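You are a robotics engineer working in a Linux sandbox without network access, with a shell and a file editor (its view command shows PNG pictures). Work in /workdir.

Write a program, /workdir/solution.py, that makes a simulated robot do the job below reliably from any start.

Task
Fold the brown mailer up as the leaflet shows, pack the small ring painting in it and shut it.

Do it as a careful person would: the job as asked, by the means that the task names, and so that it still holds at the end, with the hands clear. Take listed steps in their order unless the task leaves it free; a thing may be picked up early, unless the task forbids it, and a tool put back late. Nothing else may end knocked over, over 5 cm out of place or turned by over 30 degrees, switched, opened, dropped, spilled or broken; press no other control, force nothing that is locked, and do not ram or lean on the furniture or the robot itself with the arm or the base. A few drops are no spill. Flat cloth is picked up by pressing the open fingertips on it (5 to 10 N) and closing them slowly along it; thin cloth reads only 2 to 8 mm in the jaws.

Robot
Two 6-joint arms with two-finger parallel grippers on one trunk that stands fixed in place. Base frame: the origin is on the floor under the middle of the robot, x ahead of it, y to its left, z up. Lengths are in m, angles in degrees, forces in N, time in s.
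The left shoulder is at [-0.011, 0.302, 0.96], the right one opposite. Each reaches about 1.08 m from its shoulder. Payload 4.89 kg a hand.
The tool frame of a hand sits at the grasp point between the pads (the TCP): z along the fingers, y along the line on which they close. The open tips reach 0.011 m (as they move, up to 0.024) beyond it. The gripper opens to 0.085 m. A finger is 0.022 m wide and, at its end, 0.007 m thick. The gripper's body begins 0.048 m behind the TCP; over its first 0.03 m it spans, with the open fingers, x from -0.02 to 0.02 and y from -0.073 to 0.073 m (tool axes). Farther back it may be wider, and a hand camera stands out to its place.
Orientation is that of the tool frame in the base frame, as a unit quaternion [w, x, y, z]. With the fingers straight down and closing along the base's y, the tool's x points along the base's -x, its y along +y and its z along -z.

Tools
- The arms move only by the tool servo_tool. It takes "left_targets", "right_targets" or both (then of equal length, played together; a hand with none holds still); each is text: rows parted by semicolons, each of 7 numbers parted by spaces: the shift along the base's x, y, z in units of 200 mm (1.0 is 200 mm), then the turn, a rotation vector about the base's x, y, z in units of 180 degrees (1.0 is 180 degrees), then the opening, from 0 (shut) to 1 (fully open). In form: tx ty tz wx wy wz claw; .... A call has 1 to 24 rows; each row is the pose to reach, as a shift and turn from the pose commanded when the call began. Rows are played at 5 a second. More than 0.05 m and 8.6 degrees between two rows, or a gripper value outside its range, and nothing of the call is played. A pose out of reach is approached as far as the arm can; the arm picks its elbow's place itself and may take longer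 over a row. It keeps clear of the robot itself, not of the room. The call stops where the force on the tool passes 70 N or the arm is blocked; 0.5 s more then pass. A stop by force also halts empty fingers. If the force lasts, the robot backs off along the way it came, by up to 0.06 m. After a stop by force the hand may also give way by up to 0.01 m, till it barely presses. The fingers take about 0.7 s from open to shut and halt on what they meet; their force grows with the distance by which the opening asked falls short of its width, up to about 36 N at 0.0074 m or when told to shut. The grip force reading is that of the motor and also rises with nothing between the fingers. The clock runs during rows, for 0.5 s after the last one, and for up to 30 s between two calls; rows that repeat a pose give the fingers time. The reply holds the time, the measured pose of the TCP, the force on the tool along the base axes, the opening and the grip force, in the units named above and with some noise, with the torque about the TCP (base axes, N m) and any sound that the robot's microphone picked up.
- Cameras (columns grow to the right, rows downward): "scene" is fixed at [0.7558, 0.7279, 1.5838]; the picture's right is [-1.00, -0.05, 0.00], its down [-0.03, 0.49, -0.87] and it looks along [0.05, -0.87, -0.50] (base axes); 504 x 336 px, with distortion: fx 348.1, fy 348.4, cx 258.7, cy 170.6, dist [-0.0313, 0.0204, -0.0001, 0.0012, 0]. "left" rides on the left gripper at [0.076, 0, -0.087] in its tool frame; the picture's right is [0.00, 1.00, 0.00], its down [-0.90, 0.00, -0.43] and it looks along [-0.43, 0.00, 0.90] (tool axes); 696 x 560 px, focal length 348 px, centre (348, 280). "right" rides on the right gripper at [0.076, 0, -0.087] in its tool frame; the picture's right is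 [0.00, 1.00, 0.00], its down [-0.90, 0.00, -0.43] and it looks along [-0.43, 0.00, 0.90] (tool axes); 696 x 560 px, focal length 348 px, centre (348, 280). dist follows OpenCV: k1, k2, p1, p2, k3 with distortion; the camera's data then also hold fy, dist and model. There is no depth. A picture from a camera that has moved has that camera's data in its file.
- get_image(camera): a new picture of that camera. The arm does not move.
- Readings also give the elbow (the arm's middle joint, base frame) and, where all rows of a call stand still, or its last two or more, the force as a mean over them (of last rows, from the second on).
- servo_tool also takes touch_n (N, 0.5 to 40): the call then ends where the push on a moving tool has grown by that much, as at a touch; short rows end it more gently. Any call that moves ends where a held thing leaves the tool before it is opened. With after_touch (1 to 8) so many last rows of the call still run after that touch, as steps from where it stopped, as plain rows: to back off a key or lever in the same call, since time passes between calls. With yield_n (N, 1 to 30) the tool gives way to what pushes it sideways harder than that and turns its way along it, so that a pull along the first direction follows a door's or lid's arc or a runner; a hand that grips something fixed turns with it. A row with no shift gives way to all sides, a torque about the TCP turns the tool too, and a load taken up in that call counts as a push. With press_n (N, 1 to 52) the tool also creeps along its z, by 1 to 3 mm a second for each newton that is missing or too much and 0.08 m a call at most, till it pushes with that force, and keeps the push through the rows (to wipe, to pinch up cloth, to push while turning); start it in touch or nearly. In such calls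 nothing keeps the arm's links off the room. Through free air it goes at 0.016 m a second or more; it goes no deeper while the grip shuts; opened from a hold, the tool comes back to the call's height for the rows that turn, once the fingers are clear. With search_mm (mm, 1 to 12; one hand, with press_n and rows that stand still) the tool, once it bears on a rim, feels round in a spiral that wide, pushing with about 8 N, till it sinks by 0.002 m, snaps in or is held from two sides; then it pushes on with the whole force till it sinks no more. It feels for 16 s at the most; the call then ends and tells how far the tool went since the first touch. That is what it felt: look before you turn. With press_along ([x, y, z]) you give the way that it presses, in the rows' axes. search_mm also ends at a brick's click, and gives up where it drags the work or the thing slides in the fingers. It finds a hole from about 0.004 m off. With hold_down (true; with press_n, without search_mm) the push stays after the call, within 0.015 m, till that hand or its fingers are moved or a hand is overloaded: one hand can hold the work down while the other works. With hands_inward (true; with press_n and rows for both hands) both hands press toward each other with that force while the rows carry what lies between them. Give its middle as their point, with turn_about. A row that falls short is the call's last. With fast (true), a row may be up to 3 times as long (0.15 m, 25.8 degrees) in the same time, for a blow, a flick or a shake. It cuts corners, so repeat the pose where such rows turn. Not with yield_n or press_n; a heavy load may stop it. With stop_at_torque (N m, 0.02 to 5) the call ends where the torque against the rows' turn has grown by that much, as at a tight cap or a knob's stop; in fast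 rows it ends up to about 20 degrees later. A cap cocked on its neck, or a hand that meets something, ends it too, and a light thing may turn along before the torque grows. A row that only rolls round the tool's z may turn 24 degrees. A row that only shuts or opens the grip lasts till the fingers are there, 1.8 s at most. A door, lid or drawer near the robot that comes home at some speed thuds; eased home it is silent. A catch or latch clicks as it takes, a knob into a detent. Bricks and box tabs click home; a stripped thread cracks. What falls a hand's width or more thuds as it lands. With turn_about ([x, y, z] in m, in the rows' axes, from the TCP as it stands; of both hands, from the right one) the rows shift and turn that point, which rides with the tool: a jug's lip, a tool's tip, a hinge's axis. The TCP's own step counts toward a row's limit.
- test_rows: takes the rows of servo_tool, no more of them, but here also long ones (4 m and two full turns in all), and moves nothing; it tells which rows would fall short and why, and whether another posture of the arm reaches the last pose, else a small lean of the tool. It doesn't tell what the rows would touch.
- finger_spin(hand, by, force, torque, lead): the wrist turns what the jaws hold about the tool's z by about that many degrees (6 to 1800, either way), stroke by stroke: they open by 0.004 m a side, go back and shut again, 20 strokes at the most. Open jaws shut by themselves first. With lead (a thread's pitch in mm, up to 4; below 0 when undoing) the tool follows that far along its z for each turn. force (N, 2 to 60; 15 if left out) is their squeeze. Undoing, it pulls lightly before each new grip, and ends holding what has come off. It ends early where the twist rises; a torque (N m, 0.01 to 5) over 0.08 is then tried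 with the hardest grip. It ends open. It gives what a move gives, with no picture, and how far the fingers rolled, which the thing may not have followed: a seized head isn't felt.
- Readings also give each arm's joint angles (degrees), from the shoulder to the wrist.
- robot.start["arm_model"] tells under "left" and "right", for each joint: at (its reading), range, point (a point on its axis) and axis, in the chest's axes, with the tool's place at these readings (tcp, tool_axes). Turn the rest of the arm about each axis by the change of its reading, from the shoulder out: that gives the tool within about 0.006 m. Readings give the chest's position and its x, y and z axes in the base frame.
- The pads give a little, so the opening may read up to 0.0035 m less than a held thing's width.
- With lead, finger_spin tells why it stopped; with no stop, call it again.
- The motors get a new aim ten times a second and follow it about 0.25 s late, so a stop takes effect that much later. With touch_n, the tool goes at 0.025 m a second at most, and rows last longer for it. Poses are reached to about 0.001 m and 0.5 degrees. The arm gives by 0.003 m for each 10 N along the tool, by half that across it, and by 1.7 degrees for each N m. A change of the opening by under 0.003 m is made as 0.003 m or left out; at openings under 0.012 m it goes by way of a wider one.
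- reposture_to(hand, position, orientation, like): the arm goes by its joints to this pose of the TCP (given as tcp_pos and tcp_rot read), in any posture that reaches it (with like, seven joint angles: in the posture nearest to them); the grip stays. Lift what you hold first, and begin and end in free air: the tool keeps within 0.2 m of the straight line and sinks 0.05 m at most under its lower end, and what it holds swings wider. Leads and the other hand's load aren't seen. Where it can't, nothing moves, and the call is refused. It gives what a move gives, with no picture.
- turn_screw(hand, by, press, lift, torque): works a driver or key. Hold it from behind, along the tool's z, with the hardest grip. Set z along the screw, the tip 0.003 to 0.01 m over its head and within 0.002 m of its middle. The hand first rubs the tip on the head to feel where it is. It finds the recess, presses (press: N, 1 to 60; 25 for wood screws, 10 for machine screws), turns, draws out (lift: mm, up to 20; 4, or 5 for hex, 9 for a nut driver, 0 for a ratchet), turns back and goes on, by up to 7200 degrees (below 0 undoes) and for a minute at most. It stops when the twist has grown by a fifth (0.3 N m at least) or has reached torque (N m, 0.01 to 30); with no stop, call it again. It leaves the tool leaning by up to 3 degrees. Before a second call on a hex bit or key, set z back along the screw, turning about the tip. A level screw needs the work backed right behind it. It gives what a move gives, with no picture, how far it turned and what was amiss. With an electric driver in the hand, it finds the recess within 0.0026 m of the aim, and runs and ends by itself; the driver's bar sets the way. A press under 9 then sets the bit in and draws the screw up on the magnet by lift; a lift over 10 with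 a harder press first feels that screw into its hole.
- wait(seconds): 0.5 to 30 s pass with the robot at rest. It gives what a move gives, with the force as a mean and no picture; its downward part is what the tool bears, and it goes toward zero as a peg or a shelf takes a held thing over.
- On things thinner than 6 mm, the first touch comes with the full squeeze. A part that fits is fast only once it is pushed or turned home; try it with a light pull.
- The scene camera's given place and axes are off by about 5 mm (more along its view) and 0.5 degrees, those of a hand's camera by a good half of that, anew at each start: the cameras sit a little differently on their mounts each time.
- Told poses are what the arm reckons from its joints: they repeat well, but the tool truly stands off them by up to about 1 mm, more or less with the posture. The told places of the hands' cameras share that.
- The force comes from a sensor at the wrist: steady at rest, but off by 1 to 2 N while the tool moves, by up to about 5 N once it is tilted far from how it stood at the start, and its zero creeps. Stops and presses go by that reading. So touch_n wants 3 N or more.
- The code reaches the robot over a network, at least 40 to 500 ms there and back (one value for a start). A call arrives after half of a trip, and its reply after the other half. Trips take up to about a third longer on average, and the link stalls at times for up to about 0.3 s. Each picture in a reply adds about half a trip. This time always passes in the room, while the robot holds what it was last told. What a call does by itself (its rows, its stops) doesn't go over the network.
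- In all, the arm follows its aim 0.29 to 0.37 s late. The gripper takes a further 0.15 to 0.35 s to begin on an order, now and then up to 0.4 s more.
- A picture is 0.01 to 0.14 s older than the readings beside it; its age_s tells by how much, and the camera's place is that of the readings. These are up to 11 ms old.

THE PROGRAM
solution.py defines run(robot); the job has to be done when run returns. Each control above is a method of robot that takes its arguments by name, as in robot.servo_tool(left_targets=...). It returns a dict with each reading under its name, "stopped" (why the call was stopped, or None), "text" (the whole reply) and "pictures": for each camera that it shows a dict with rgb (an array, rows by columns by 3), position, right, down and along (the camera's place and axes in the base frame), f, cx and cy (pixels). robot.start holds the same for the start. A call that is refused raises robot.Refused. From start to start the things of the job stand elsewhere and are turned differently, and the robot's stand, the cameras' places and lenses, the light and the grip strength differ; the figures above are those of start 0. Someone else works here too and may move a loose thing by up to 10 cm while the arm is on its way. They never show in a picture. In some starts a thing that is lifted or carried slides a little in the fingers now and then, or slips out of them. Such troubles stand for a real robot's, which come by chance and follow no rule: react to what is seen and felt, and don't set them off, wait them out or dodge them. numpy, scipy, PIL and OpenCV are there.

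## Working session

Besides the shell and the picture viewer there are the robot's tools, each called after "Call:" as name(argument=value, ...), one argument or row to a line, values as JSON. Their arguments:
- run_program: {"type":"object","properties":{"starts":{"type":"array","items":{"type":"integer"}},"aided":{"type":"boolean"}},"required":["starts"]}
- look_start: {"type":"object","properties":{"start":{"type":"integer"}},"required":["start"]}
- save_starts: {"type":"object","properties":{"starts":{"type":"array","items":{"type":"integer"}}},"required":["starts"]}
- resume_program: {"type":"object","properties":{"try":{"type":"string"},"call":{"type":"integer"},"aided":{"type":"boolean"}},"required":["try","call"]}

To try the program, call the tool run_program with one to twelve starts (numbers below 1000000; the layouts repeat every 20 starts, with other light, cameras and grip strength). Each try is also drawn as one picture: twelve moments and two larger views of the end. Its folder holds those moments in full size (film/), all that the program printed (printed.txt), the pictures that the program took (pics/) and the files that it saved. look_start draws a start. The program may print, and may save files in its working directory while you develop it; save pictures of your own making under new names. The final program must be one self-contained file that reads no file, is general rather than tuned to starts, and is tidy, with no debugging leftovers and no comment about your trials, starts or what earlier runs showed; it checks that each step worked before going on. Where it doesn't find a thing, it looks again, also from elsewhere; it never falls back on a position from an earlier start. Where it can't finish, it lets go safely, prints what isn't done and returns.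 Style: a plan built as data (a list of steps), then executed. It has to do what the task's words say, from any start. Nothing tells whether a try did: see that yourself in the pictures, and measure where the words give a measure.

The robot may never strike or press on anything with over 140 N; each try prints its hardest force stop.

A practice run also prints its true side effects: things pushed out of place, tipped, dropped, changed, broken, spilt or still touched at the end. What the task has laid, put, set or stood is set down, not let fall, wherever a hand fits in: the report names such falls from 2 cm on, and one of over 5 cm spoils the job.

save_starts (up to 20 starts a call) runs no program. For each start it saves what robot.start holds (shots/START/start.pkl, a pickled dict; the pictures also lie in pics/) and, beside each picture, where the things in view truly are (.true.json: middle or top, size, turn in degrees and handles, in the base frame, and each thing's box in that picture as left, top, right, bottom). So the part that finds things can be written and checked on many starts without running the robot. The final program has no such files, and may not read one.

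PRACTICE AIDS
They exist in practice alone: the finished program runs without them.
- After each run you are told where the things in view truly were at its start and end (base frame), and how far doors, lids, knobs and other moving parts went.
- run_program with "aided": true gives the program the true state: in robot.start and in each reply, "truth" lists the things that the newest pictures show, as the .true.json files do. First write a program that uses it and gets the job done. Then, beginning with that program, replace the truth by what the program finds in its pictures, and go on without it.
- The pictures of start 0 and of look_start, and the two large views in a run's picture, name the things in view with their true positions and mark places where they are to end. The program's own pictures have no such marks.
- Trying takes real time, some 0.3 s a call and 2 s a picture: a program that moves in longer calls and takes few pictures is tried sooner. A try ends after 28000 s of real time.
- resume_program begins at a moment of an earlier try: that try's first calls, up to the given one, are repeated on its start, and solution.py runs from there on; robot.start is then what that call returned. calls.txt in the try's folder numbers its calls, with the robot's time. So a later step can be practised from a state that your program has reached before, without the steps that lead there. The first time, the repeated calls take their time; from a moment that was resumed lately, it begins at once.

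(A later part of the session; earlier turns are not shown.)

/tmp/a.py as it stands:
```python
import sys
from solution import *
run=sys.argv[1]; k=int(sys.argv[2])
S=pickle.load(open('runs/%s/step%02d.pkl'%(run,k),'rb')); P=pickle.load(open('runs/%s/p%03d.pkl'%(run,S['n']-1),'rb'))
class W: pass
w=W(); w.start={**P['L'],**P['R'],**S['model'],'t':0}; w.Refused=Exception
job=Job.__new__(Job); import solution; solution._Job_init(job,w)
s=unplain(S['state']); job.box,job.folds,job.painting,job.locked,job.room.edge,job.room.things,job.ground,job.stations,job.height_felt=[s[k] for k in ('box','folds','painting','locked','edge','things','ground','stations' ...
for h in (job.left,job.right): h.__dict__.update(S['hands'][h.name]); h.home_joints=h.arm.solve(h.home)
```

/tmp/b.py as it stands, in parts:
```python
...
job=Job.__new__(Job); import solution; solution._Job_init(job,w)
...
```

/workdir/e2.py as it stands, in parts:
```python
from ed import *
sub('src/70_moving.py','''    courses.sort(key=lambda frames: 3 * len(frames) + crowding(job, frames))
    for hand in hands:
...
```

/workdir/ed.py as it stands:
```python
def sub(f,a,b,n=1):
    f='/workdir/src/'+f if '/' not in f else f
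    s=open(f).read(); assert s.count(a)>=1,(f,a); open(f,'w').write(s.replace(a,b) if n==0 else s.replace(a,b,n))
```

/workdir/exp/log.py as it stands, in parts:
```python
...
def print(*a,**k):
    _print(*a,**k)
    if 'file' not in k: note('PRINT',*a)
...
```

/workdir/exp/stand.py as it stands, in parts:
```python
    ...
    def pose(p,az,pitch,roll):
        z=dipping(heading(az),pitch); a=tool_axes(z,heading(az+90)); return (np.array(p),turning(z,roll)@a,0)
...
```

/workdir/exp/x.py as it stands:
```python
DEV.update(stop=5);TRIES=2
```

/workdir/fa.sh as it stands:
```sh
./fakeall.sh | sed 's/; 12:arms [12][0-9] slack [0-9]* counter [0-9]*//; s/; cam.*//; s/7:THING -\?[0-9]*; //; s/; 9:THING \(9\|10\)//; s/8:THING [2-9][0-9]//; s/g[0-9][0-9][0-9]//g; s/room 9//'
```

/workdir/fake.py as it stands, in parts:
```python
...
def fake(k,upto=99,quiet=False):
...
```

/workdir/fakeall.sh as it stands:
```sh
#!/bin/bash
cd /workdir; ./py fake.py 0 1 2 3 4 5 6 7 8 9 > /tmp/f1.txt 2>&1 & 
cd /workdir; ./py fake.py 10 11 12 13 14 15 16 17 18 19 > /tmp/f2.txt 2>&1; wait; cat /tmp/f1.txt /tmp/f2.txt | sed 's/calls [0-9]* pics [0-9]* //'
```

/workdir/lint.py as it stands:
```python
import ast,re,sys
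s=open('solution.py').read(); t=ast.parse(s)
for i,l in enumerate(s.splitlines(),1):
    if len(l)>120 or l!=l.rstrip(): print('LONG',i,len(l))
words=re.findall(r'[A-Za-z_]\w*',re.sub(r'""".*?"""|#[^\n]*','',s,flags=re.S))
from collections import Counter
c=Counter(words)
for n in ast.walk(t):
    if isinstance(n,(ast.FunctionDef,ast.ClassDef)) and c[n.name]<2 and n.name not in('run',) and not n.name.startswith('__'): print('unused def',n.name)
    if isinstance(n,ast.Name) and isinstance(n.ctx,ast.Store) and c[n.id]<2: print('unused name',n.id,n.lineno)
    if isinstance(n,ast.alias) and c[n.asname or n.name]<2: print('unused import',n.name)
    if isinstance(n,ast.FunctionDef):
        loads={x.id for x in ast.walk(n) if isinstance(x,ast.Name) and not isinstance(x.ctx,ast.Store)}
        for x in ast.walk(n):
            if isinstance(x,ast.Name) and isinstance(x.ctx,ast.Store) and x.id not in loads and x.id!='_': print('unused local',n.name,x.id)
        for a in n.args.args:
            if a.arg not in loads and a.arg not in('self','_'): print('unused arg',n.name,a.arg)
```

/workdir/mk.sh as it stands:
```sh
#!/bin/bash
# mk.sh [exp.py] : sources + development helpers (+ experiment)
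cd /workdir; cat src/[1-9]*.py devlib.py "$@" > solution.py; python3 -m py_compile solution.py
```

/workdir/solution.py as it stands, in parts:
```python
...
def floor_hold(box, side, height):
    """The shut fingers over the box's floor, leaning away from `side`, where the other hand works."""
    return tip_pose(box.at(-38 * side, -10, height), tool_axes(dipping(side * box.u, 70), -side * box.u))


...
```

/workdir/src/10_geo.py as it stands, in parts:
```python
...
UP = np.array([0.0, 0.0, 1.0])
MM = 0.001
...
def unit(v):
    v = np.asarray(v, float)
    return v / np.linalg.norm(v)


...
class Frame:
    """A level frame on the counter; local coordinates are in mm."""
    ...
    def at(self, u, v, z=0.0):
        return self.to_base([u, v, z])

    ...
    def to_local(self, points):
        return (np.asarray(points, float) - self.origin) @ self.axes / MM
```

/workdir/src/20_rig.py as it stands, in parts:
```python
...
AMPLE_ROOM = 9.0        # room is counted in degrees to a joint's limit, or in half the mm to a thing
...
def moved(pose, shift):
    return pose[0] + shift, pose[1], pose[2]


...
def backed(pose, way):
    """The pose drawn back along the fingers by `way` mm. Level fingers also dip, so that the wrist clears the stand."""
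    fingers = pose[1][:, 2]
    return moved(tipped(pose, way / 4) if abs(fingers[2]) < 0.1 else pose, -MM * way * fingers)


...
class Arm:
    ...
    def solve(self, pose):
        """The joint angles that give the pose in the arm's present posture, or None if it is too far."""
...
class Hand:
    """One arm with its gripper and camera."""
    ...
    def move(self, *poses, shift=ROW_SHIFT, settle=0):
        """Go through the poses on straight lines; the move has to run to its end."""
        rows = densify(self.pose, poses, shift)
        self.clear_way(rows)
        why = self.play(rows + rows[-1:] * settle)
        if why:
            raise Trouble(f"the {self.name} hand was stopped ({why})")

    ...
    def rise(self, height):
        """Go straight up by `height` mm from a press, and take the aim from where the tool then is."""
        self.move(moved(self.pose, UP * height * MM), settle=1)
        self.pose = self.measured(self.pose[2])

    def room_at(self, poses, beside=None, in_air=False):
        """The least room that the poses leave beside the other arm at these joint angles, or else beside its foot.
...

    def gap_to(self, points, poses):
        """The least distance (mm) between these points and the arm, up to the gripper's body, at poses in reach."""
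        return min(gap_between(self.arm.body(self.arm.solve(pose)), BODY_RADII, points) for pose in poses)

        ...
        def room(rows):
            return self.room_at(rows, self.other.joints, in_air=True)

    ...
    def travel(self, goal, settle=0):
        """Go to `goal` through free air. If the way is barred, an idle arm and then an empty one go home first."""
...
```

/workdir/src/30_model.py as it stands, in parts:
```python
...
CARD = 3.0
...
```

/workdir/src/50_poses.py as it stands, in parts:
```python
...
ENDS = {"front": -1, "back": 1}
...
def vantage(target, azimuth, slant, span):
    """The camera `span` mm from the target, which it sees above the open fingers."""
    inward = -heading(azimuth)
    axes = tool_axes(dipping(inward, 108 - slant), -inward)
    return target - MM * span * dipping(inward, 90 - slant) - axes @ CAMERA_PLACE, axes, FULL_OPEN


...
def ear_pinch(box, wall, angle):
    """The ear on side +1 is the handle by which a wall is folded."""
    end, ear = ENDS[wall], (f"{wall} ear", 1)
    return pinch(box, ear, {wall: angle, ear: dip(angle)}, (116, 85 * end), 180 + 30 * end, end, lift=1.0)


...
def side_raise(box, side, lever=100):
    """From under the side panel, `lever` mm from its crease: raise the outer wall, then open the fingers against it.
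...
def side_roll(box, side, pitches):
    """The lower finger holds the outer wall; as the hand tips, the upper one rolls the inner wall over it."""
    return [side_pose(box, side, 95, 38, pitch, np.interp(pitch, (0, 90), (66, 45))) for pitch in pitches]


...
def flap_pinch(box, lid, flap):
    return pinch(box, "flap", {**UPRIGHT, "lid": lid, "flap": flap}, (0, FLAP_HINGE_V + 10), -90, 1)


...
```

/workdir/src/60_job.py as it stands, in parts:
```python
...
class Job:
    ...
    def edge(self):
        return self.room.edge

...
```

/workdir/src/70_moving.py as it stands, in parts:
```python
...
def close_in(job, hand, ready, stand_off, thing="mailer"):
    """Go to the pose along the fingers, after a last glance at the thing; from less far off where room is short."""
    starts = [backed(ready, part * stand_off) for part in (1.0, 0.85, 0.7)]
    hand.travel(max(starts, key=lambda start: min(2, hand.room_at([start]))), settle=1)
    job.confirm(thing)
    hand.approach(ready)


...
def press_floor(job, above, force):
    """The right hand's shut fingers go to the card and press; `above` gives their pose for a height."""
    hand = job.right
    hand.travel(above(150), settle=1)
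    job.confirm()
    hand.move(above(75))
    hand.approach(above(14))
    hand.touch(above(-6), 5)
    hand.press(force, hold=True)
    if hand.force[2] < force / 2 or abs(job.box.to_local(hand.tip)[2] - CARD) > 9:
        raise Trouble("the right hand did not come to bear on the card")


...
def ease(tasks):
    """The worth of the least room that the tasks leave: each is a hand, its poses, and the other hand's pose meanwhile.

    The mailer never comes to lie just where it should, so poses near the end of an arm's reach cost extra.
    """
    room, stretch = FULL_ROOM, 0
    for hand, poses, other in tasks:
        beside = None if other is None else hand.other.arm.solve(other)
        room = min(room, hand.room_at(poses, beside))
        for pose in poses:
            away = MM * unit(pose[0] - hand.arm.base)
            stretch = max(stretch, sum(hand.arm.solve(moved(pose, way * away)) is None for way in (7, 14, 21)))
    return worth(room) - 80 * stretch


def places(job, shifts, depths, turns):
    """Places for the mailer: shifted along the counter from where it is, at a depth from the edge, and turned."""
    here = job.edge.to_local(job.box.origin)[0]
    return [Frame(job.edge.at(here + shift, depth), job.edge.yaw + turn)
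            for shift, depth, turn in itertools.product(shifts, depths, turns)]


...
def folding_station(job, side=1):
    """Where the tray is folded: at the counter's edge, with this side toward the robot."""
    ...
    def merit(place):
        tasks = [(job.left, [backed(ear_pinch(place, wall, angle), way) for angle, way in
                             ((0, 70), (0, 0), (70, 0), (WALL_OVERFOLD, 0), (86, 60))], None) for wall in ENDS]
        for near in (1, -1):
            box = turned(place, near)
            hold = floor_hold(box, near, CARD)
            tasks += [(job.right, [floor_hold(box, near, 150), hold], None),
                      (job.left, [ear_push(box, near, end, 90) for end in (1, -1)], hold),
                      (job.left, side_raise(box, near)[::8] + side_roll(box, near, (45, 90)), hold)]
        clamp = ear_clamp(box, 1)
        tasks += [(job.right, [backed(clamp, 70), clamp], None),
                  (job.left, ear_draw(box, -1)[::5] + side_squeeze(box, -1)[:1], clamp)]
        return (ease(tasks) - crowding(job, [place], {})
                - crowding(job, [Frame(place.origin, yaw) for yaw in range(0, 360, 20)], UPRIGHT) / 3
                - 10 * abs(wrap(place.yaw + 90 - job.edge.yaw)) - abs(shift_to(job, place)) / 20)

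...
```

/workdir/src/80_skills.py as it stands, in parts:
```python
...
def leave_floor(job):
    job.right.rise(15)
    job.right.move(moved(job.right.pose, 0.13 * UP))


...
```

```bash
cd /workdir && cat > /tmp/e.py <<'E'
from ed import sub
f='src/70_moving.py'
sub('src/20_rig.py','''    def gap_to(self, points, poses):
''','''    def first_roomy(self, poses):
        """The first of these poses that leaves some room, or else the one that leaves most."""
        return max(poses, key=lambda pose: min(AMPLE_ROOM / 2, self.room_at([pose])))

    def gap_to(self, points, poses):
''')
sub(f,'''    starts = [backed(ready, part * stand_off) for part in (1.0, 0.85, 0.7)]
    hand.travel(max(starts, key=lambda start: min(2, hand.room_at([start]))), settle=1)
''','''    hand.travel(hand.first_roomy(backed(ready, part * stand_off) for part in (1.0, 0.85, 0.7)), settle=1)
''')
sub(f,'hand.travel(above(150), settle=1)','hand.travel(hand.first_roomy(above(height) for height in (150, 125, 100)), settle=1)')
sub('src/80_skills.py','''    job.right.rise(15)
    job.right.move(moved(job.right.pose, 0.13 * UP))
''','''    hand = job.right
    hand.rise(15)
    hand.move(hand.first_roomy(moved(hand.pose, MM * height * UP) for height in (130, 105, 80)))
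''')
E
PYTHONPATH=. python3 /tmp/e.py; cat > /tmp/c.py <<'E'
import sys,io,contextlib, fake as F
G=F.folding_station.__globals__; globals().update(G)
for k in map(int,sys.argv[1:]):
  with contextlib.redirect_stdout(io.StringIO()): job=F.fake(k)
  st=job.stations['closing']; e=job.edge; R=job.right
  for a,d,y in ((0,0,0),(5,4,2),(5,4,-2),(19,7,3),(19,7,-3)):
    b=Frame(st.origin+MM*(a*e.u+d*e.v),st.yaw+y)
    print(k,(a,d,y),[None if (j:=R.arm.solve(p)) is None else int(j[2]) for p in (backed(flap_pinch(b,0,0),70),flap_pinch(b,0,0),flap_pinch(b,-18,70),flap_pinch(b,-18,104),backed(flap_pinch(b,0,58),60))])
E
./py /tmp/c.py 12 & ./py /tmp/c.py 1 > /tmp/g1.txt; wait; cat /tmp/g1.txt; sed -n '/^def longest_grip/,/^def bring/p' src/70_moving.py | grep -n "stand_off" | cut -c1-170
```

```text
12 (0, 0, 0) [74, 84, 126, 137, 137]
12 (5, 4, 2) [74, 85, 126, 137, 137]
12 (5, 4, -2) [74, 85, 127, 137, 138]
12 (19, 7, 3) [75, 86, 128, 138, 138]
12 (19, 7, -3) [75, 86, 128, 139, 139]
1 (0, 0, 0) [73, 83, 126, 136, 137]
1 (5, 4, 2) [73, 84, 126, 136, 137]
1 (5, 4, -2) [73, 84, 126, 137, 137]
1 (19, 7, 3) [75, 85, 127, 138, 137]
1 (19, 7, -3) [74, 85, 127, 138, 138]
1:def longest_grip(job, hand, grips, stand_off):
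9:            hand.room_at(closing_in(pose, stand_off) + [before], hand.other.joints)
17:    hands, grips, middle, opening, stand_off = (([job.left], blank_grips, BLANK_MIDDLE, 38, 80) if job.flat else
27:            poses = longest_grip(job, hand, grips(job, frames), stand_off)
35:            take_hold(job, hand, poses[0], opening, stand_off)
38:            return let_go(hand, opening, stand_off)
```

```bash
cd /workdir && cat > /tmp/e.py <<'E'
from ed import sub
f='src/70_moving.py'
sub('src/20_rig.py','''    def first_roomy(self, poses):
        """The first of these poses that leaves some room, or else the one that leaves most."""
        return max(poses, key=lambda pose: min(AMPLE_ROOM / 2, self.room_at([pose])))
''','''    def first_roomy(self, poses, enough=AMPLE_ROOM):
        """The first of these poses that leaves enough room, or else the one that leaves most."""
        return max(poses, key=lambda pose: min(enough, self.room_at([pose])))
''')
sub(f,'first_roomy(backed(ready, part * stand_off) for part in (1.0, 0.85, 0.7))','first_roomy([backed(ready, part * stand_off) for part in (1.0, 0.85, 0.7)], 1), ')
sub(f,'], 1), , settle','], 1), settle')
sub(f,'[floor_hold(box, near, 150), hold]','[floor_hold(box, near, 125), hold]')
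E
PYTHONPATH=. python3 /tmp/e.py; ./mk.sh; bash fa.sh 2>&1 | grep -v "^ " | sed 's/t=[0-9]* //; s/7:THING [0-9]*//; s/ r([-0-9]*,[67][09],-\?90)//g' | cut -c1-200 | grep "^9 \|FAIL\|Error\|OWN\|THING\|arms"; cat src/[1-9]*.py > solution.py && python3 lint.py; cp src/* bak/src_141/
```

```text
Still running in the background as job /tmp/bash_jobs.1000/4749d7cff86e (pid 11629).
```

```bash
cd /workdir && ps aux --sort=-%cpu | head -5 | cut -c1-160; wc -l /tmp/f1.txt /tmp/f2.txt; tail -qn1 /tmp/f1.txt /tmp/f2.txt | cut -c1-80
```

```text
USER       PID %CPU %MEM    VSZ   RSS TTY      STAT START   TIME COMMAND
root         1  0.5  0.3  66992 14176 ?        S<Ll 05:31   3:24 /process_api --firecracker-init --addr 0.0.0.0:2024 --max-ws-buffer-size 32768 --block-local-co
root      8640  0.5  0.0      0     0 ?        I    11:36   1:04 [kdamond.0]
   9 /tmp/f1.txt
  10 /tmp/f2.txt
  19 total
8 t=584 calls 252 pics 40 cpu 19 l(-62,70,-90)g87 r(-62,70,90)g75 r(-62,70,-90)g
19 t=610 calls 261 pics 44 cpu 28 l(40,16,-22)g64 l(12,63,-83)g94 l(13,70,-90)g1
```

```bash
cd /workdir && kill -- -$(cat /tmp/bash_jobs.1000/4749d7cff86e/pid); cat > /tmp/d.py <<'E'
import faulthandler; faulthandler.dump_traceback_later(70,exit=True)
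import fake as F
F.fake(9)
E
./py /tmp/d.py 2>&1 | grep -v site-packages | cut -c1-120 | head -16
```

```text
Timeout (0:01:10)!
Thread 0x00007f42116b6780 (most recent call first):
  File "/workdir/src/20_rig.py", line 48 in gap_between
  File "/workdir/src/20_rig.py", line 180 in <genexpr>
  File "/workdir/src/20_rig.py", line 180 in gap_to_things
  File "/workdir/src/20_rig.py", line 326 in room_at
  File "/workdir/src/20_rig.py", line 353 in room
  File "/workdir/src/20_rig.py", line 365 in route
  File "/workdir/src/60_job.py", line 48 in view_of
  File "/workdir/src/60_job.py", line 75 in look
  File "/workdir/fake.py", line 75 in fake
  File "/tmp/d.py", line 3 in <module>
```

```bash
cd /workdir && sed -n 36,58p src/60_job.py; cat > /tmp/d.py <<'E'
import faulthandler,time,sys; faulthandler.dump_traceback_later(100,exit=True)
import fake as F
G=F.folding_station.__globals__; globals().update(G)
r0=Hand.route; n=[0]
def route(h,goal):
    t=time.time(); x=r0(h,goal)
    if x is None and time.time()-t>1:
        o=h.other; e=h.room.edge; j=h.arm.solve(h.pose)
        print(h.name,'%.0fs'%(time.time()-t),' '.join(h.robot.notes),'at',e.to_local(h.pose[0]).round(),j if j is None else j.round(),'room here',h.room_at([h.pose],o.joints,in_air=True),'goal',h.room_at([goal],o.joints,in_air=True),flush=True); sys.exit()
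    return x
Hand.route=route
F.fake(9)
E
./py /tmp/d.py 2>&1 | grep -v site-packages | cut -c1-300 | head -6
```

```text
    def picture(self):
        return View(self.robot.get_image(camera="right")["pictures"]["right"], self.right)

    def view_of(self, target, azimuth=-90, span=430, slants=(18, 30, 42)):
        """A picture of the target, from as near to this azimuth (from the counter's edge) as the arm gets.

        Where the target lies too far off, the camera aims short of it.
        """
        homeward = MM * heading(bearing(self.right.arm.base - target))
        options = itertools.product(range(-120, 121, 15), slants, (0, 100, 200), range(0, 301, 60))
        for turn, slant, more, short in sorted(options, key=lambda option: np.abs(option) @ (1, 3, 1, 4)):
            pose = vantage(target + short * homeward, self.edge.yaw + azimuth + turn, slant, span + more)
            if self.right.room_at([pose], self.left.joints, in_air=True) > 5 and self.right.route(pose):
                self.right.travel(pose, settle=1)
                break
        self.left.busy = self.right.busy = False
        return self.picture()

    def beside_painting(self, view):
        """The view without the part in which a painting that stands in the box hides the card."""
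        if self.painting and self.painting["lean"] > 45 and self.packed():
            view = copy.copy(view)
            view.seen = view.seen & (cv2.dilate(PAINTING.mask(view, self.painting), np.ones((15, 15), np.uint8)) == 0)
right 1s l(400,11,-20)g117 l(383,28,-53)g98 l(382,57,-86)g83 l(387,70,-100)g75 r(387,70,80)g121 r(387,70,-100)g216 at [387. 118. 122.] [  23.   56.   20.   59.   79. -149.] room here 1.665969117343689 goal 38.99956622142594
```

```bash
cd /workdir && sed -i 's/\[floor_hold(box, near, 125), hold\]/[floor_hold(box, near, 150), hold]/; s/for way in (7, 14, 21)/for way in (4, 10, 20)/' src/70_moving.py && echo "" > exp/x.py && ./mk.sh exp/log.py && cat /tmp/a.py > /tmp/b.py; cat >> /tmp/b.py <<'E'
st=job.stations['folding']; e=job.edge; L=job.left; R=job.right
for a,y in ((0,-100),(20,-100),(20,-98),(0,-104),(20,-104)):
    b=Frame(st.origin+a*MM*e.u,e.yaw+y); hold=R.arm.solve(floor_hold(b,1,CARD)); p=floor_hold(b,1,150)
    spare=max(w for w in range(-20,60) if R.arm.solve(moved(p,w*MM*unit(p[0]-R.arm.base))) is not None)
    print(a,y,'spare',spare,'raise/roll',[int(L.room_at([p],hold)) for p in side_raise(b,1)[::8]+side_roll(b,1,(45,90))],'ears',[int(L.room_at([backed(ear_pinch(b,w,0),k)])) for w in ENDS for k in (70,49,0)])
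E
./py /tmp/b.py 140_start629 4
```

```text
0 -100 spare 0 raise/roll [11, 10, 6, 7, 41, 0] ears [6, 9, 14, 3, 4, 7]
20 -100 spare 9 raise/roll [12, 13, 8, 9, 41, 0] ears [7, 10, 15, 3, 4, 6]
20 -98 spare 7 raise/roll [12, 14, 9, 10, 41, 0] ears [5, 8, 14, 2, 3, 5]
0 -104 spare 6 raise/roll [11, 8, 3, 5, 41, 3] ears [12, 14, 18, 6, 7, 7]
20 -104 spare 15 raise/roll [11, 10, 6, 8, 41, 2] ears [13, 14, 18, 5, 6, 7]
```

```bash
cd /workdir && cat > /tmp/e.py <<'E'
from ed import sub
f='src/70_moving.py'
sub(f,'for way in (4, 10, 20)','for way in (3, 6, 12, 20)')
sub(f,'- 80 * stretch','- 60 * stretch')
sub('src/20_rig.py','''    def first_roomy(self, poses, enough=AMPLE_ROOM):
        """The first of these poses that leaves enough room, or else the one that leaves most."""
        return max(poses, key=lambda pose: min(enough, self.room_at([pose])))
''','''    def first_free(self, poses):
        """The first of these poses that leaves any room, or else the one that lacks least."""
        return max(poses, key=lambda pose: min(1.0, self.room_at([pose])))
''')
sub(f,'first_roomy([backed(ready, part * stand_off) for part in (1.0, 0.85, 0.7)], 1)','first_free(backed(ready, part * stand_off) for part in (1.0, 0.85, 0.7))')
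sub(f,'first_roomy(above(height) for height in (150, 125, 100))','first_free(above(height) for height in range(150, 119, -5))')
sub('src/80_skills.py','first_roomy(moved(hand.pose, MM * height * UP) for height in (130, 105, 80))','first_free(moved(hand.pose, MM * height * UP) for height in range(130, 99, -5))')
sub('src/60_job.py','''        for turn, slant, more, short in sorted(options, key=lambda option: np.abs(option) @ (1, 3, 1, 4)):
            pose = vantage(target + short * homeward, self.edge.yaw + azimuth + turn, slant, span + more)
            if self.right.room_at([pose], self.left.joints, in_air=True) > 5 and self.right.route(pose):
''','''        poses = (vantage(target + short * homeward, self.edge.yaw + azimuth + turn, slant, span + more)
                 for turn, slant, more, short in sorted(options, key=lambda option: np.abs(option) @ (1, 3, 1, 4)))
        roomy = (pose for pose in poses if self.right.room_at([pose], self.left.joints, in_air=True) > 5)
        for pose in itertools.islice(roomy, 40):
            if self.right.route(pose):
''')
E
PYTHONPATH=. python3 /tmp/e.py; cat > /tmp/d.py <<'E'
import faulthandler,time,sys; faulthandler.dump_traceback_later(250,exit=True)
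import fake as F
G=F.folding_station.__globals__; globals().update(G)
for a in map(int,sys.argv[1:]):
    G['places']=(lambda job,s,d,t: [Frame(job.edge.at(a,70),job.edge.yaw-100)] if -100 in t else places(job,s,d,t)) if a else places
    F.fake(9)
E
(./py /tmp/d.py 0 419 > /tmp/g1.txt 2>&1 & ./py /tmp/d.py 407 > /tmp/g2.txt 2>&1; wait); cat /tmp/g1.txt /tmp/g2.txt | grep -v "^ " | sed 's/; cam.*//; s/g[0-9][0-9][0-9]//g' | cut -c1-260
```

```text
9 t=606 calls 265 pics 46 cpu 22 l(416,11,-20) l(409,33,-60)g60 l(422,63,-93)g39 l(427,69,-100)g38 r(427,69,80) r(427,69,-100) r(487,200,0) Pl40/68 room 9 r(637,50,30)g28 | 2:OWN -12/46; 3:OWN -30/40
9 t=606 calls 265 pics 46 cpu 17 l(408,11,-20) l(401,33,-60)g69 l(414,63,-93)g47 l(419,70,-100)g45 r(419,70,80) r(419,70,-100) r(479,200,0) Pl40/68 room 9 r(629,49,30)g36 | 2:OWN -11/46; 3:OWN -30/39
9 t=622 calls 269 pics 46 cpu 22 l(408,11,-20) l(396,28,-53)g85 l(397,51,-80)g70 l(407,70,-100)g57 r(407,70,80) r(407,70,-100) r(467,200,0) Pl40/68 room 9 r(647,50,30)g19 | 2:OWN -19/43; 3:OWN -29/39
```

```bash
cd /workdir && timeout 560 bash fa.sh > /tmp/fa.txt 2>&1; wc -l < /tmp/fa.txt; grep -c "FAIL\|Error" /tmp/fa.txt; cat src/[1-9]*.py > solution.py && python3 lint.py; cp src/* bak/src_141/
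```

```text
20
0
```

Call:
run_program(
  starts=[629,649,669,620,626,627,630,637,639,621,632,623],
)

```text
start 629: the program ran to its end; ended at 828 s after 383 calls; force stops 0; side effects: none; picture: runs/141_start629/film.png
truly, at the start (base frame, m): brown mailer middle [0.745, -0.001, 0.913], turned -56.0 degrees; small ring painting middle [0.812, 0.344, 0.967], turned -177.0 degrees; brown mailer inside top [0.748, 0.001, 0.914], turned -56.0 degrees; brown mailer left front ear middle [0.608, 0.048, 0.913], turned to -0.0 degrees (shut 90.0, open 0.0); brown mailer front wall middle [0.672, -0.05, 0.913], turned to -0.0 degrees (shut 90.0, open 0.0); brown mailer left inner wall middle [0.646, 0.148, 0.913], turned to 0.0 degrees (shut 90.0, open 0.0); brown mailer left wall top middle [0.662, 0.123, 0.913], turned to -0.0 degrees (shut 90.0, open 0.0); brown mailer right front ear middle [0.738, -0.147, 0.913], turned to -0.0 degrees (shut 90.0, open 0.0); brown mailer left outer wall middle [0.678, 0.098, 0.913], turned to -0.0 degrees (shut 90.0, open 0.0); brown mailer left back ear middle [0.752, 0.144, 0.913], turned to -0.0 degrees (shut 90.0, open 0.0)
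truly, at the end (base frame, m): brown mailer middle [0.621, -0.219, 0.912], turned -60.0 degrees; small ring painting middle [0.634, -0.213, 0.922], turned 121.0 degrees; brown mailer left wall top middle [0.576, -0.141, 0.965], turned to 94.8 degrees (shut 90.0, open 0.0); brown mailer left front ear middle [0.546, -0.159, 0.938], turned to 89.5 degrees (shut 90.0, open 0.0); brown mailer left outer wall middle [0.574, -0.139, 0.939], turned to 89.5 degrees (shut 90.0, open 0.0); brown mailer left lid wing middle [0.579, -0.149, 0.944], turned to 88.8 degrees (shut 90.0, open 0.0); brown mailer left inner wall middle [0.578, -0.145, 0.939], turned to 84.4 degrees (shut 90.0, open 0.0); brown mailer left back ear middle [0.605, -0.124, 0.937], turned to 89.6 degrees (shut 90.0, open 0.0); brown mailer lid middle [0.622, -0.219, 0.963], turned to 90.8 degrees (shut 90.0, open 0.0); brown mailer front wall middle [0.568, -0.251, 0.939], turned to 89.1 degrees (shut 90.0, open 0.0); brown mailer tuck flap middle [0.571, -0.249, 0.938], turned to 88.7 degrees (shut 90.0, open 0.0); brown mailer back wall middle [0.674, -0.188, 0.939], turned to 91.4 degrees (shut 90.0, open 0.0); brown mailer right lid wing middle [0.663, -0.291, 0.944], turned to 88.8 degrees (shut 90.0, open 0.0); brown mailer right wall top middle [0.667, -0.297, 0.965], turned to 92.7 degrees (shut 90.0, open 0.0); brown mailer right front ear middle [0.637, -0.314, 0.938], turned to 89.5 degrees (shut 90.0, open 0.0); brown mailer right inner wall middle [0.665, -0.294, 0.939], turned to 86.5 degrees (shut 90.0, open 0.0)
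truly, parts that move: brown mailer left front ear turns from 90 (shut) to 0 (open) degrees: -0 at the start, -11.4 to 140.7 on the way, 89.5 at the end; brown mailer front wall turns from 90 (shut) to 0 (open) degrees: -0 at the start, -0.1 to 141.7 on the way, 89.1 at the end; brown mailer left inner wall turns from 90 (shut) to 0 (open) degrees: 0 at the start, 0 to 108.4 on the way, 84.4 at the end; brown mailer left wall top turns from 90 (shut) to 0 (open) degrees: -0 at the start, -0 to 153.1 on the way, 94.8 at the end; brown mailer right front ear turns from 90 (shut) to 0 (open) degrees: -0 at the start, -9.2 to 141.8 on the way, 89.5 at the end; brown mailer left outer wall turns from 90 (shut) to 0 (open) degrees: -0 at the start, -29.8 to 90.2 on the way, 89.5 at the end; brown mailer left back ear turns from 90 (shut) to 0 (open) degrees: -0 at the start, -9.6 to 141.4 on the way, 89.6 at the end; brown mailer right outer wall turns from 90 (shut) to 0 (open) degrees: -0 at the start, -9.8 to 90.5 on the way, 89.5 at the end
roll the first side wall over and lock it: it has not worked
The mailer is folded, packed and shut.

start 649: the program ran to its end; ended at 755 s after 337 calls; force stops 0; side effects: none; picture: runs/141_start649/film.png
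truly, at the start (base frame, m): brown mailer middle [0.745, -0.001, 0.913], turned -56.0 degrees; small ring painting middle [0.812, 0.344, 0.967], turned -177.0 degrees; brown mailer inside top [0.748, 0.001, 0.914], turned -56.0 degrees; brown mailer left inner wall middle [0.646, 0.148, 0.913], turned to 0.0 degrees (shut 90.0, open 0.0); brown mailer left front ear middle [0.608, 0.048, 0.913], turned to -0.0 degrees (shut 90.0, open 0.0); brown mailer front wall middle [0.672, -0.05, 0.913], turned to -0.0 degrees (shut 90.0, open 0.0); brown mailer left wall top middle [0.662, 0.123, 0.913], turned to -0.0 degrees (shut 90.0, open 0.0); brown mailer left outer wall middle [0.678, 0.098, 0.913], turned to -0.0 degrees (shut 90.0, open 0.0); picture holder middle [0.812, 0.344, 0.928], turned -177.0 degrees; brown mailer right front ear middle [0.738, -0.147, 0.913], turned to -0.0 degrees (shut 90.0, open 0.0); brown mailer left back ear middle [0.752, 0.144, 0.913], turned to -0.0 degrees (shut 90.0, open 0.0); brown mailer left lid wing middle [0.835, 0.181, 0.913], turned to 0.0 degrees (shut 90.0, open 0.0)
truly, at the end (base frame, m): brown mailer middle [0.623, -0.218, 0.912], turned -61.0 degrees; small ring painting middle [0.631, -0.214, 0.922], turned 119.0 degrees; brown mailer left wall top middle [0.579, -0.139, 0.965], turned to 92.8 degrees (shut 90.0, open 0.0); brown mailer left front ear middle [0.549, -0.156, 0.938], turned to 89.5 degrees (shut 90.0, open 0.0); brown mailer left outer wall middle [0.578, -0.136, 0.939], turned to 89.5 degrees (shut 90.0, open 0.0); brown mailer left lid wing middle [0.582, -0.146, 0.944], turned to 88.8 degrees (shut 90.0, open 0.0); brown mailer left inner wall middle [0.581, -0.142, 0.939], turned to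 86.4 degrees (shut 90.0, open 0.0); brown mailer front wall middle [0.569, -0.248, 0.939], turned to 89.2 degrees (shut 90.0, open 0.0); brown mailer tuck flap middle [0.572, -0.246, 0.938], turned to 88.7 degrees (shut 90.0, open 0.0); brown mailer lid middle [0.623, -0.218, 0.963], turned to 90.8 degrees (shut 90.0, open 0.0); brown mailer back wall middle [0.676, -0.188, 0.939], turned to 91.2 degrees (shut 90.0, open 0.0); brown mailer right wall top middle [0.667, -0.297, 0.965], turned to 91.7 degrees (shut 90.0, open 0.0); brown mailer right inner wall middle [0.665, -0.293, 0.939], turned to 87.5 degrees (shut 90.0, open 0.0); brown mailer right outer wall middle [0.669, -0.299, 0.939], turned to 89.5 degrees (shut 90.0, open 0.0); side cupboard drawer middle [0.787, -0.139, 0.753], slid to 0.0 (shut 0.0, open 0.4)
truly, parts that move: brown mailer left inner wall turns from 90 (shut) to 0 (open) degrees: 0 at the start, 0 to 109 on the way, 86.4 at the end; brown mailer left front ear turns from 90 (shut) to 0 (open) degrees: -0 at the start, -10.9 to 142.4 on the way, 89.5 at the end; brown mailer front wall turns from 90 (shut) to 0 (open) degrees: -0 at the start, -0 to 141.4 on the way, 89.2 at the end; brown mailer left wall top turns from 90 (shut) to 0 (open) degrees: -0 at the start, -0 to 99.4 on the way, 92.8 at the end; brown mailer left outer wall turns from 90 (shut) to 0 (open) degrees: -0 at the start, -2.2 to 90.5 on the way, 89.5 at the end; brown mailer right front ear turns from 90 (shut) to 0 (open) degrees: -0 at the start, -9 to 140.4 on the way, 89.5 at the end; brown mailer left back ear turns from 90 (shut) to 0 (open) degrees: -0 at the start, -9.9 to 139.9 on the way, 89.5 at the end; brown mailer left lid wing turns from 90 (shut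) to 0 (open) degrees: 0 at the start, -0.1 to 144.7 on the way, 88.8 at the end
The mailer is folded, packed and shut.

start 669: the program ran to its end; ended at 846 s after 370 calls; force stops 0; side effects: none; picture: runs/141_start669/film.png
truly, at the start (base frame, m): brown mailer middle [0.745, -0.001, 0.913], turned -56.0 degrees; small ring painting middle [0.812, 0.344, 0.967], turned -177.0 degrees; brown mailer inside top [0.748, 0.001, 0.914], turned -56.0 degrees; brown mailer front wall middle [0.672, -0.05, 0.913], turned to -0.0 degrees (shut 90.0, open 0.0); brown mailer left inner wall middle [0.646, 0.148, 0.913], turned to 0.0 degrees (shut 90.0, open 0.0); brown mailer right front ear middle [0.738, -0.147, 0.913], turned to -0.0 degrees (shut 90.0, open 0.0); brown mailer left wall top middle [0.662, 0.123, 0.913], turned to -0.0 degrees (shut 90.0, open 0.0); brown mailer left front ear middle [0.608, 0.048, 0.913], turned to -0.0 degrees (shut 90.0, open 0.0); brown mailer left outer wall middle [0.678, 0.098, 0.913], turned to -0.0 degrees (shut 90.0, open 0.0); brown mailer left back ear middle [0.752, 0.144, 0.913], turned to -0.0 degrees (shut 90.0, open 0.0); brown mailer right outer wall middle [0.812, -0.101, 0.913], turned to -0.0 degrees (shut 90.0, open 0.0); brown mailer right wall top middle [0.828, -0.126, 0.913], turned to -0.0 degrees (shut 90.0, open 0.0); brown mailer right inner wall middle [0.845, -0.15, 0.913], turned to 0.0 degrees (shut 90.0, open 0.0); picture holder middle [0.812, 0.344, 0.928], turned -177.0 degrees
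truly, at the end (base frame, m): brown mailer middle [0.62, -0.203, 0.912], turned -59.0 degrees; small ring painting middle [0.629, -0.198, 0.922], turned 121.0 degrees; brown mailer inside top [0.624, -0.201, 0.914], turned -59.0 degrees; brown mailer left wall top middle [0.573, -0.126, 0.965], turned to 93.7 degrees (shut 90.0, open 0.0); brown mailer left front ear middle [0.544, -0.144, 0.938], turned to 89.5 degrees (shut 90.0, open 0.0); brown mailer left outer wall middle [0.572, -0.123, 0.939], turned to 89.5 degrees (shut 90.0, open 0.0); brown mailer left lid wing middle [0.577, -0.132, 0.944], turned to 88.0 degrees (shut 90.0, open 0.0); brown mailer left inner wall middle [0.575, -0.129, 0.939], turned to 86.2 degrees (shut 90.0, open 0.0); brown mailer left back ear middle [0.602, -0.108, 0.937], turned to 89.6 degrees (shut 90.0, open 0.0); brown mailer lid middle [0.62, -0.203, 0.963], turned to 90.8 degrees (shut 90.0, open 0.0); brown mailer front wall middle [0.567, -0.235, 0.939], turned to 89.1 degrees (shut 90.0, open 0.0); brown mailer tuck flap middle [0.57, -0.233, 0.938], turned to 88.7 degrees (shut 90.0, open 0.0); brown mailer back wall middle [0.672, -0.171, 0.939], turned to 91.4 degrees (shut 90.0, open 0.0); brown mailer right lid wing middle [0.662, -0.274, 0.944], turned to 88.8 degrees (shut 90.0, open 0.0); brown mailer right wall top middle [0.667, -0.28, 0.965], turned to 93.0 degrees (shut 90.0, open 0.0); brown mailer right front ear middle [0.637, -0.298, 0.938], turned to 89.5 degrees (shut 90.0, open 0.0)
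truly, parts that move: brown mailer front wall turns from 90 (shut) to 0 (open) degrees: -0 at the start, -0.1 to 141.7 on the way, 89.1 at the end; brown mailer left inner wall turns from 90 (shut) to 0 (open) degrees: 0 at the start, -1.4 to 108.5 on the way, 86.2 at the end; brown mailer right front ear turns from 90 (shut) to 0 (open) degrees: -0 at the start, -9.4 to 141 on the way, 89.5 at the end; brown mailer left wall top turns from 90 (shut) to 0 (open) degrees: -0 at the start, -0 to 116 on the way, 93.7 at the end; brown mailer left front ear turns from 90 (shut) to 0 (open) degrees: -0 at the start, -11.5 to 140.8 on the way, 89.5 at the end; brown mailer left outer wall turns from 90 (shut) to 0 (open) degrees: -0 at the start, -4 to 90.5 on the way, 89.5 at the end; brown mailer left back ear turns from 90 (shut) to 0 (open) degrees: -0 at the start, -10.8 to 141.3 on the way, 89.6 at the end; brown mailer right outer wall turns from 90 (shut) to 0 (open) degrees: -0 at the start, -9.7 to 90.5 on the way, 89.5 at the end
roll the first side wall over and lock it: the inner wall did not go down into the box
The mailer is folded, packed and shut.

start 620: the program ran to its end; ended at 767 s after 302 calls; force stops 0; side effects: none; picture: runs/141_start620/film.png
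truly, at the start (base frame, m): brown mailer middle [0.853, -0.271, 0.913], turned 111.0 degrees; small ring painting middle [1.008, -0.073, 0.967], turned 85.0 degrees; brown mailer inside top [0.85, -0.272, 0.914], turned 111.0 degrees; brown mailer tuck flap middle [0.613, -0.363, 0.912], turned to 0.0 degrees (shut 90.0, open 0.0); brown mailer lid middle [0.69, -0.333, 0.913], turned to 0.0 degrees (shut 90.0, open 0.0); brown mailer right lid wing middle [0.652, -0.239, 0.913], turned to 0.0 degrees (shut 90.0, open 0.0); brown mailer left lid wing middle [0.725, -0.428, 0.913], turned to 0.0 degrees (shut 90.0, open 0.0); brown mailer back wall middle [0.771, -0.302, 0.913], turned to -0.1 degrees (shut 90.0, open 0.0); brown mailer right back ear middle [0.73, -0.193, 0.913], turned to -0.0 degrees (shut 90.0, open 0.0); brown mailer left back ear middle [0.814, -0.411, 0.913], turned to -0.0 degrees (shut 90.0, open 0.0); grey wiping cloth middle [0.483, -0.693, 0.912], its own corners [[0.276, -0.709, 0.912], [0.49, -0.892, 0.912], [0.678, -0.68, 0.912], [0.465, -0.497, 0.912]], 100% lying open
truly, at the end (base frame, m): brown mailer middle [0.622, -0.287, 0.912], turned -74.0 degrees; brown mailer inside top [0.625, -0.286, 0.914], turned -74.0 degrees; brown mailer left wall top middle [0.596, -0.201, 0.966], turned to 90.1 degrees (shut 90.0, open 0.0); brown mailer left outer wall middle [0.595, -0.198, 0.939], turned to 89.5 degrees (shut 90.0, open 0.0); brown mailer left lid wing middle [0.598, -0.209, 0.944], turned to 88.8 degrees (shut 90.0, open 0.0); brown mailer front wall middle [0.562, -0.305, 0.939], turned to 89.2 degrees (shut 90.0, open 0.0); brown mailer tuck flap middle [0.565, -0.304, 0.938], turned to 88.7 degrees (shut 90.0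, open 0.0); brown mailer lid middle [0.622, -0.287, 0.963], turned to 90.8 degrees (shut 90.0, open 0.0); brown mailer back wall middle [0.68, -0.27, 0.939], turned to 91.2 degrees (shut 90.0, open 0.0); brown mailer right lid wing middle [0.644, -0.367, 0.944], turned to 88.8 degrees (shut 90.0, open 0.0); brown mailer right wall top middle [0.647, -0.374, 0.965], turned to 92.4 degrees (shut 90.0, open 0.0); brown mailer right front ear middle [0.613, -0.384, 0.938], turned to 89.5 degrees (shut 90.0, open 0.0); brown mailer right inner wall middle [0.646, -0.37, 0.939], turned to 86.8 degrees (shut 90.0, open 0.0); brown mailer right outer wall middle [0.648, -0.377, 0.939], turned to 89.5 degrees (shut 90.0, open 0.0); brown mailer right back ear middle [0.679, -0.365, 0.937], turned to 89.5 degrees (shut 90.0, open 0.0); side cupboard drawer middle [0.67, -0.443, 0.753], slid to 0.0 (shut 0.0, open 0.4)
truly, parts that move: brown mailer tuck flap turns from 90 (shut) to 0 (open) degrees: 0 at the start, -0.3 to 122.5 on the way, 88.7 at the end; brown mailer lid turns from 90 (shut) to 0 (open) degrees: 0 at the start, -10.7 to 90.9 on the way, 90.8 at the end; brown mailer right lid wing turns from 90 (shut) to 0 (open) degrees: 0 at the start, 0 to 141.6 on the way, 88.8 at the end; brown mailer left lid wing turns from 90 (shut) to 0 (open) degrees: 0 at the start, -0.2 to 145.3 on the way, 88.8 at the end; brown mailer back wall turns from 90 (shut) to 0 (open) degrees: -0.1 at the start, -0.1 to 141.7 on the way, 91.2 at the end; brown mailer right back ear turns from 90 (shut) to 0 (open) degrees: -0 at the start, -8.7 to 139.8 on the way, 89.5 at the end; brown mailer left back ear turns from 90 (shut) to 0 (open) degrees: -0 at the start, -12 to 139.6 on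 the way, 89.5 at the end; brown mailer left outer wall turns from 90 (shut) to 0 (open) degrees: -0 at the start, -2.1 to 90.5 on the way, 89.5 at the end
The mailer is folded, packed and shut.

start 626: the program ran to its end; ended at 793 s after 322 calls; force stops 0; side effects: none; picture: runs/141_start626/film.png
truly, at the start (base frame, m): brown mailer middle [0.777, -0.322, 0.913], turned -84.0 degrees; small ring painting middle [0.979, -0.019, 0.967], turned 51.0 degrees; brown mailer inside top [0.781, -0.322, 0.914], turned -84.0 degrees; brown mailer front wall middle [0.69, -0.332, 0.913], turned to -0.0 degrees (shut 90.0, open 0.0); brown mailer left front ear middle [0.678, -0.216, 0.913], turned to -0.0 degrees (shut 90.0, open 0.0); brown mailer right front ear middle [0.704, -0.449, 0.913], turned to -0.0 degrees (shut 90.0, open 0.0)
truly, at the end (base frame, m): brown mailer middle [0.619, -0.291, 0.912], turned -75.0 degrees; small ring painting middle [0.629, -0.288, 0.922], turned 104.0 degrees; brown mailer inside top [0.623, -0.29, 0.914], turned -75.0 degrees; brown mailer left wall top middle [0.595, -0.204, 0.965], turned to 91.9 degrees (shut 90.0, open 0.0); brown mailer left front ear middle [0.562, -0.213, 0.938], turned to 89.5 degrees (shut 90.0, open 0.0); brown mailer left outer wall middle [0.594, -0.201, 0.939], turned to 89.5 degrees (shut 90.0, open 0.0); brown mailer left lid wing middle [0.596, -0.212, 0.944], turned to 88.8 degrees (shut 90.0, open 0.0); brown mailer left inner wall middle [0.596, -0.208, 0.939], turned to 87.3 degrees (shut 90.0, open 0.0); brown mailer front wall middle [0.559, -0.308, 0.939], turned to 89.1 degrees (shut 90.0, open 0.0); brown mailer lid middle [0.619, -0.291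, 0.963], turned to 90.8 degrees (shut 90.0, open 0.0); brown mailer back wall middle [0.678, -0.275, 0.939], turned to 91.4 degrees (shut 90.0, open 0.0); brown mailer right wall top middle [0.642, -0.378, 0.965], turned to 93.1 degrees (shut 90.0, open 0.0); brown mailer right inner wall middle [0.641, -0.375, 0.939], turned to 86.1 degrees (shut 90.0, open 0.0); brown mailer right outer wall middle [0.643, -0.382, 0.939], turned to 89.5 degrees (shut 90.0, open 0.0); side cupboard drawer middle [0.706, -0.407, 0.753], slid to 0.0 (shut 0.0, open 0.4); picture holder middle [0.979, -0.019, 0.928], turned 51.0 degrees
truly, parts that move: brown mailer front wall turns from 90 (shut) to 0 (open) degrees: -0 at the start, -0.2 to 140.1 on the way, 89.1 at the end; brown mailer left front ear turns from 90 (shut) to 0 (open) degrees: -0 at the start, -8.1 to 141.5 on the way, 89.5 at the end; brown mailer right front ear turns from 90 (shut) to 0 (open) degrees: -0 at the start, -5.8 to 140.7 on the way, 89.5 at the end; brown mailer right outer wall turns from 90 (shut) to 0 (open) degrees: -0 at the start, -4.5 to 90.5 on the way, 89.5 at the end; brown mailer back wall turns from 90 (shut) to 0 (open) degrees: -0.1 at the start, -0.1 to 140.6 on the way, 91.4 at the end; brown mailer right back ear turns from 90 (shut) to 0 (open) degrees: -0 at the start, -6.6 to 142.1 on the way, 89.5 at the end; brown mailer right wall top turns from 90 (shut) to 0 (open) degrees: -0 at the start, -1.3 to 99.3 on the way, 93.1 at the end; brown mailer right inner wall turns from 90 (shut) to 0 (open) degrees: 0 at the start, -1 to 108.5 on the way, 86.1 at the end
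The mailer is folded, packed and shut.

start 627: the program ran to its end; ended at 761 s after 333 calls; force stops 0; side effects: none; picture: runs/141_start627/film.png
truly, at the start (base frame, m): brown mailer middle [0.779, -0.313, 0.913], turned -138.0 degrees; small ring painting middle [0.918, -0.03, 0.967], turned 159.0 degrees; brown mailer inside top [0.782, -0.316, 0.914], turned -138.0 degrees; brown mailer right inner wall middle [0.645, -0.433, 0.913], turned to 0.0 degrees (shut 90.0, open 0.0); brown mailer right front ear middle [0.634, -0.327, 0.913], turned to -0.0 degrees (shut 90.0, open 0.0); brown mailer right wall top middle [0.667, -0.413, 0.913], turned to -0.0 degrees (shut 90.0, open 0.0); brown mailer right outer wall middle [0.689, -0.393, 0.913], turned to -0.0 degrees (shut 90.0, open 0.0); grey wiping cloth middle [0.448, -0.728, 0.912], its own corners [[0.241, -0.744, 0.912], [0.455, -0.927, 0.912], [0.643, -0.715, 0.912], [0.43, -0.532, 0.912]], 100% lying open; brown mailer right back ear middle [0.749, -0.456, 0.913], turned to -0.0 degrees (shut 90.0, open 0.0); brown mailer front wall middle [0.721, -0.248, 0.913], turned to -0.0 degrees (shut 90.0, open 0.0); side cupboard drawer middle [0.635, -0.478, 0.753], slid to 0.0 (shut 0.0, open 0.4); brown mailer right lid wing middle [0.821, -0.512, 0.913], turned to 0.0 degrees (shut 90.0, open 0.0)
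truly, at the end (base frame, m): brown mailer middle [0.619, -0.291, 0.912], turned -73.0 degrees; small ring painting middle [0.629, -0.289, 0.922], turned 105.0 degrees; brown mailer inside top [0.623, -0.29, 0.914], turned -73.0 degrees; brown mailer left wall top middle [0.593, -0.205, 0.965], turned to 92.1 degrees (shut 90.0, open 0.0); brown mailer left outer wall middle [0.592, -0.202, 0.939], turned to 89.5 degrees (shut 90.0, open 0.0); brown mailer left inner wall middle [0.594, -0.209, 0.939], turned to 87.1 degrees (shut 90.0, open 0.0); brown mailer left lid wing middle [0.595, -0.213, 0.944], turned to 88.8 degrees (shut 90.0, open 0.0); brown mailer front wall middle [0.56, -0.309, 0.939], turned to 89.1 degrees (shut 90.0, open 0.0); brown mailer lid middle [0.62, -0.291, 0.963], turned to 90.9 degrees (shut 90.0, open 0.0); brown mailer back wall middle [0.678, -0.274, 0.939], turned to 91.3 degrees (shut 90.0, open 0.0); brown mailer right wall top middle [0.645, -0.378, 0.965], turned to 92.5 degrees (shut 90.0, open 0.0); brown mailer right front ear middle [0.612, -0.388, 0.938], turned to 89.5 degrees (shut 90.0, open 0.0); brown mailer right inner wall middle [0.644, -0.374, 0.939], turned to 86.8 degrees (shut 90.0, open 0.0); brown mailer right outer wall middle [0.646, -0.381, 0.939], turned to 89.5 degrees (shut 90.0, open 0.0); picture holder middle [0.918, -0.03, 0.928], turned 159.0 degrees
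truly, parts that move: brown mailer right inner wall turns from 90 (shut) to 0 (open) degrees: 0 at the start, -0.8 to 109.4 on the way, 86.8 at the end; brown mailer right front ear turns from 90 (shut) to 0 (open) degrees: -0 at the start, -6.8 to 139.7 on the way, 89.5 at the end; brown mailer right wall top turns from 90 (shut) to 0 (open) degrees: -0 at the start, -1.1 to 99.6 on the way, 92.5 at the end; brown mailer right outer wall turns from 90 (shut) to 0 (open) degrees: -0 at the start, -4.1 to 90.5 on the way, 89.5 at the end; brown mailer right back ear turns from 90 (shut) to 0 (open) degrees: -0 at the start, -8.4 to 141.7 on the way, 89.5 at the end; brown mailer front wall turns from 90 (shut) to 0 (open) degrees: -0 at the start, -0.2 to 140.8 on the way, 89.1 at the end; side cupboard drawer slides from 0 (shut) to 400 (open) mm: 0 at the start, 0 to 0 on the way, 0 at the end; brown mailer right lid wing turns from 90 (shut) to 0 (open) degrees: 0 at the start, 0 to 140.9 on the way, 88.8 at the end
draw the blank to the counter's edge: it has not worked
The mailer is folded, packed and shut.

start 630: the program ran to its end; ended at 808 s after 316 calls; force stops 0; side effects: none; picture: runs/141_start630/film.png
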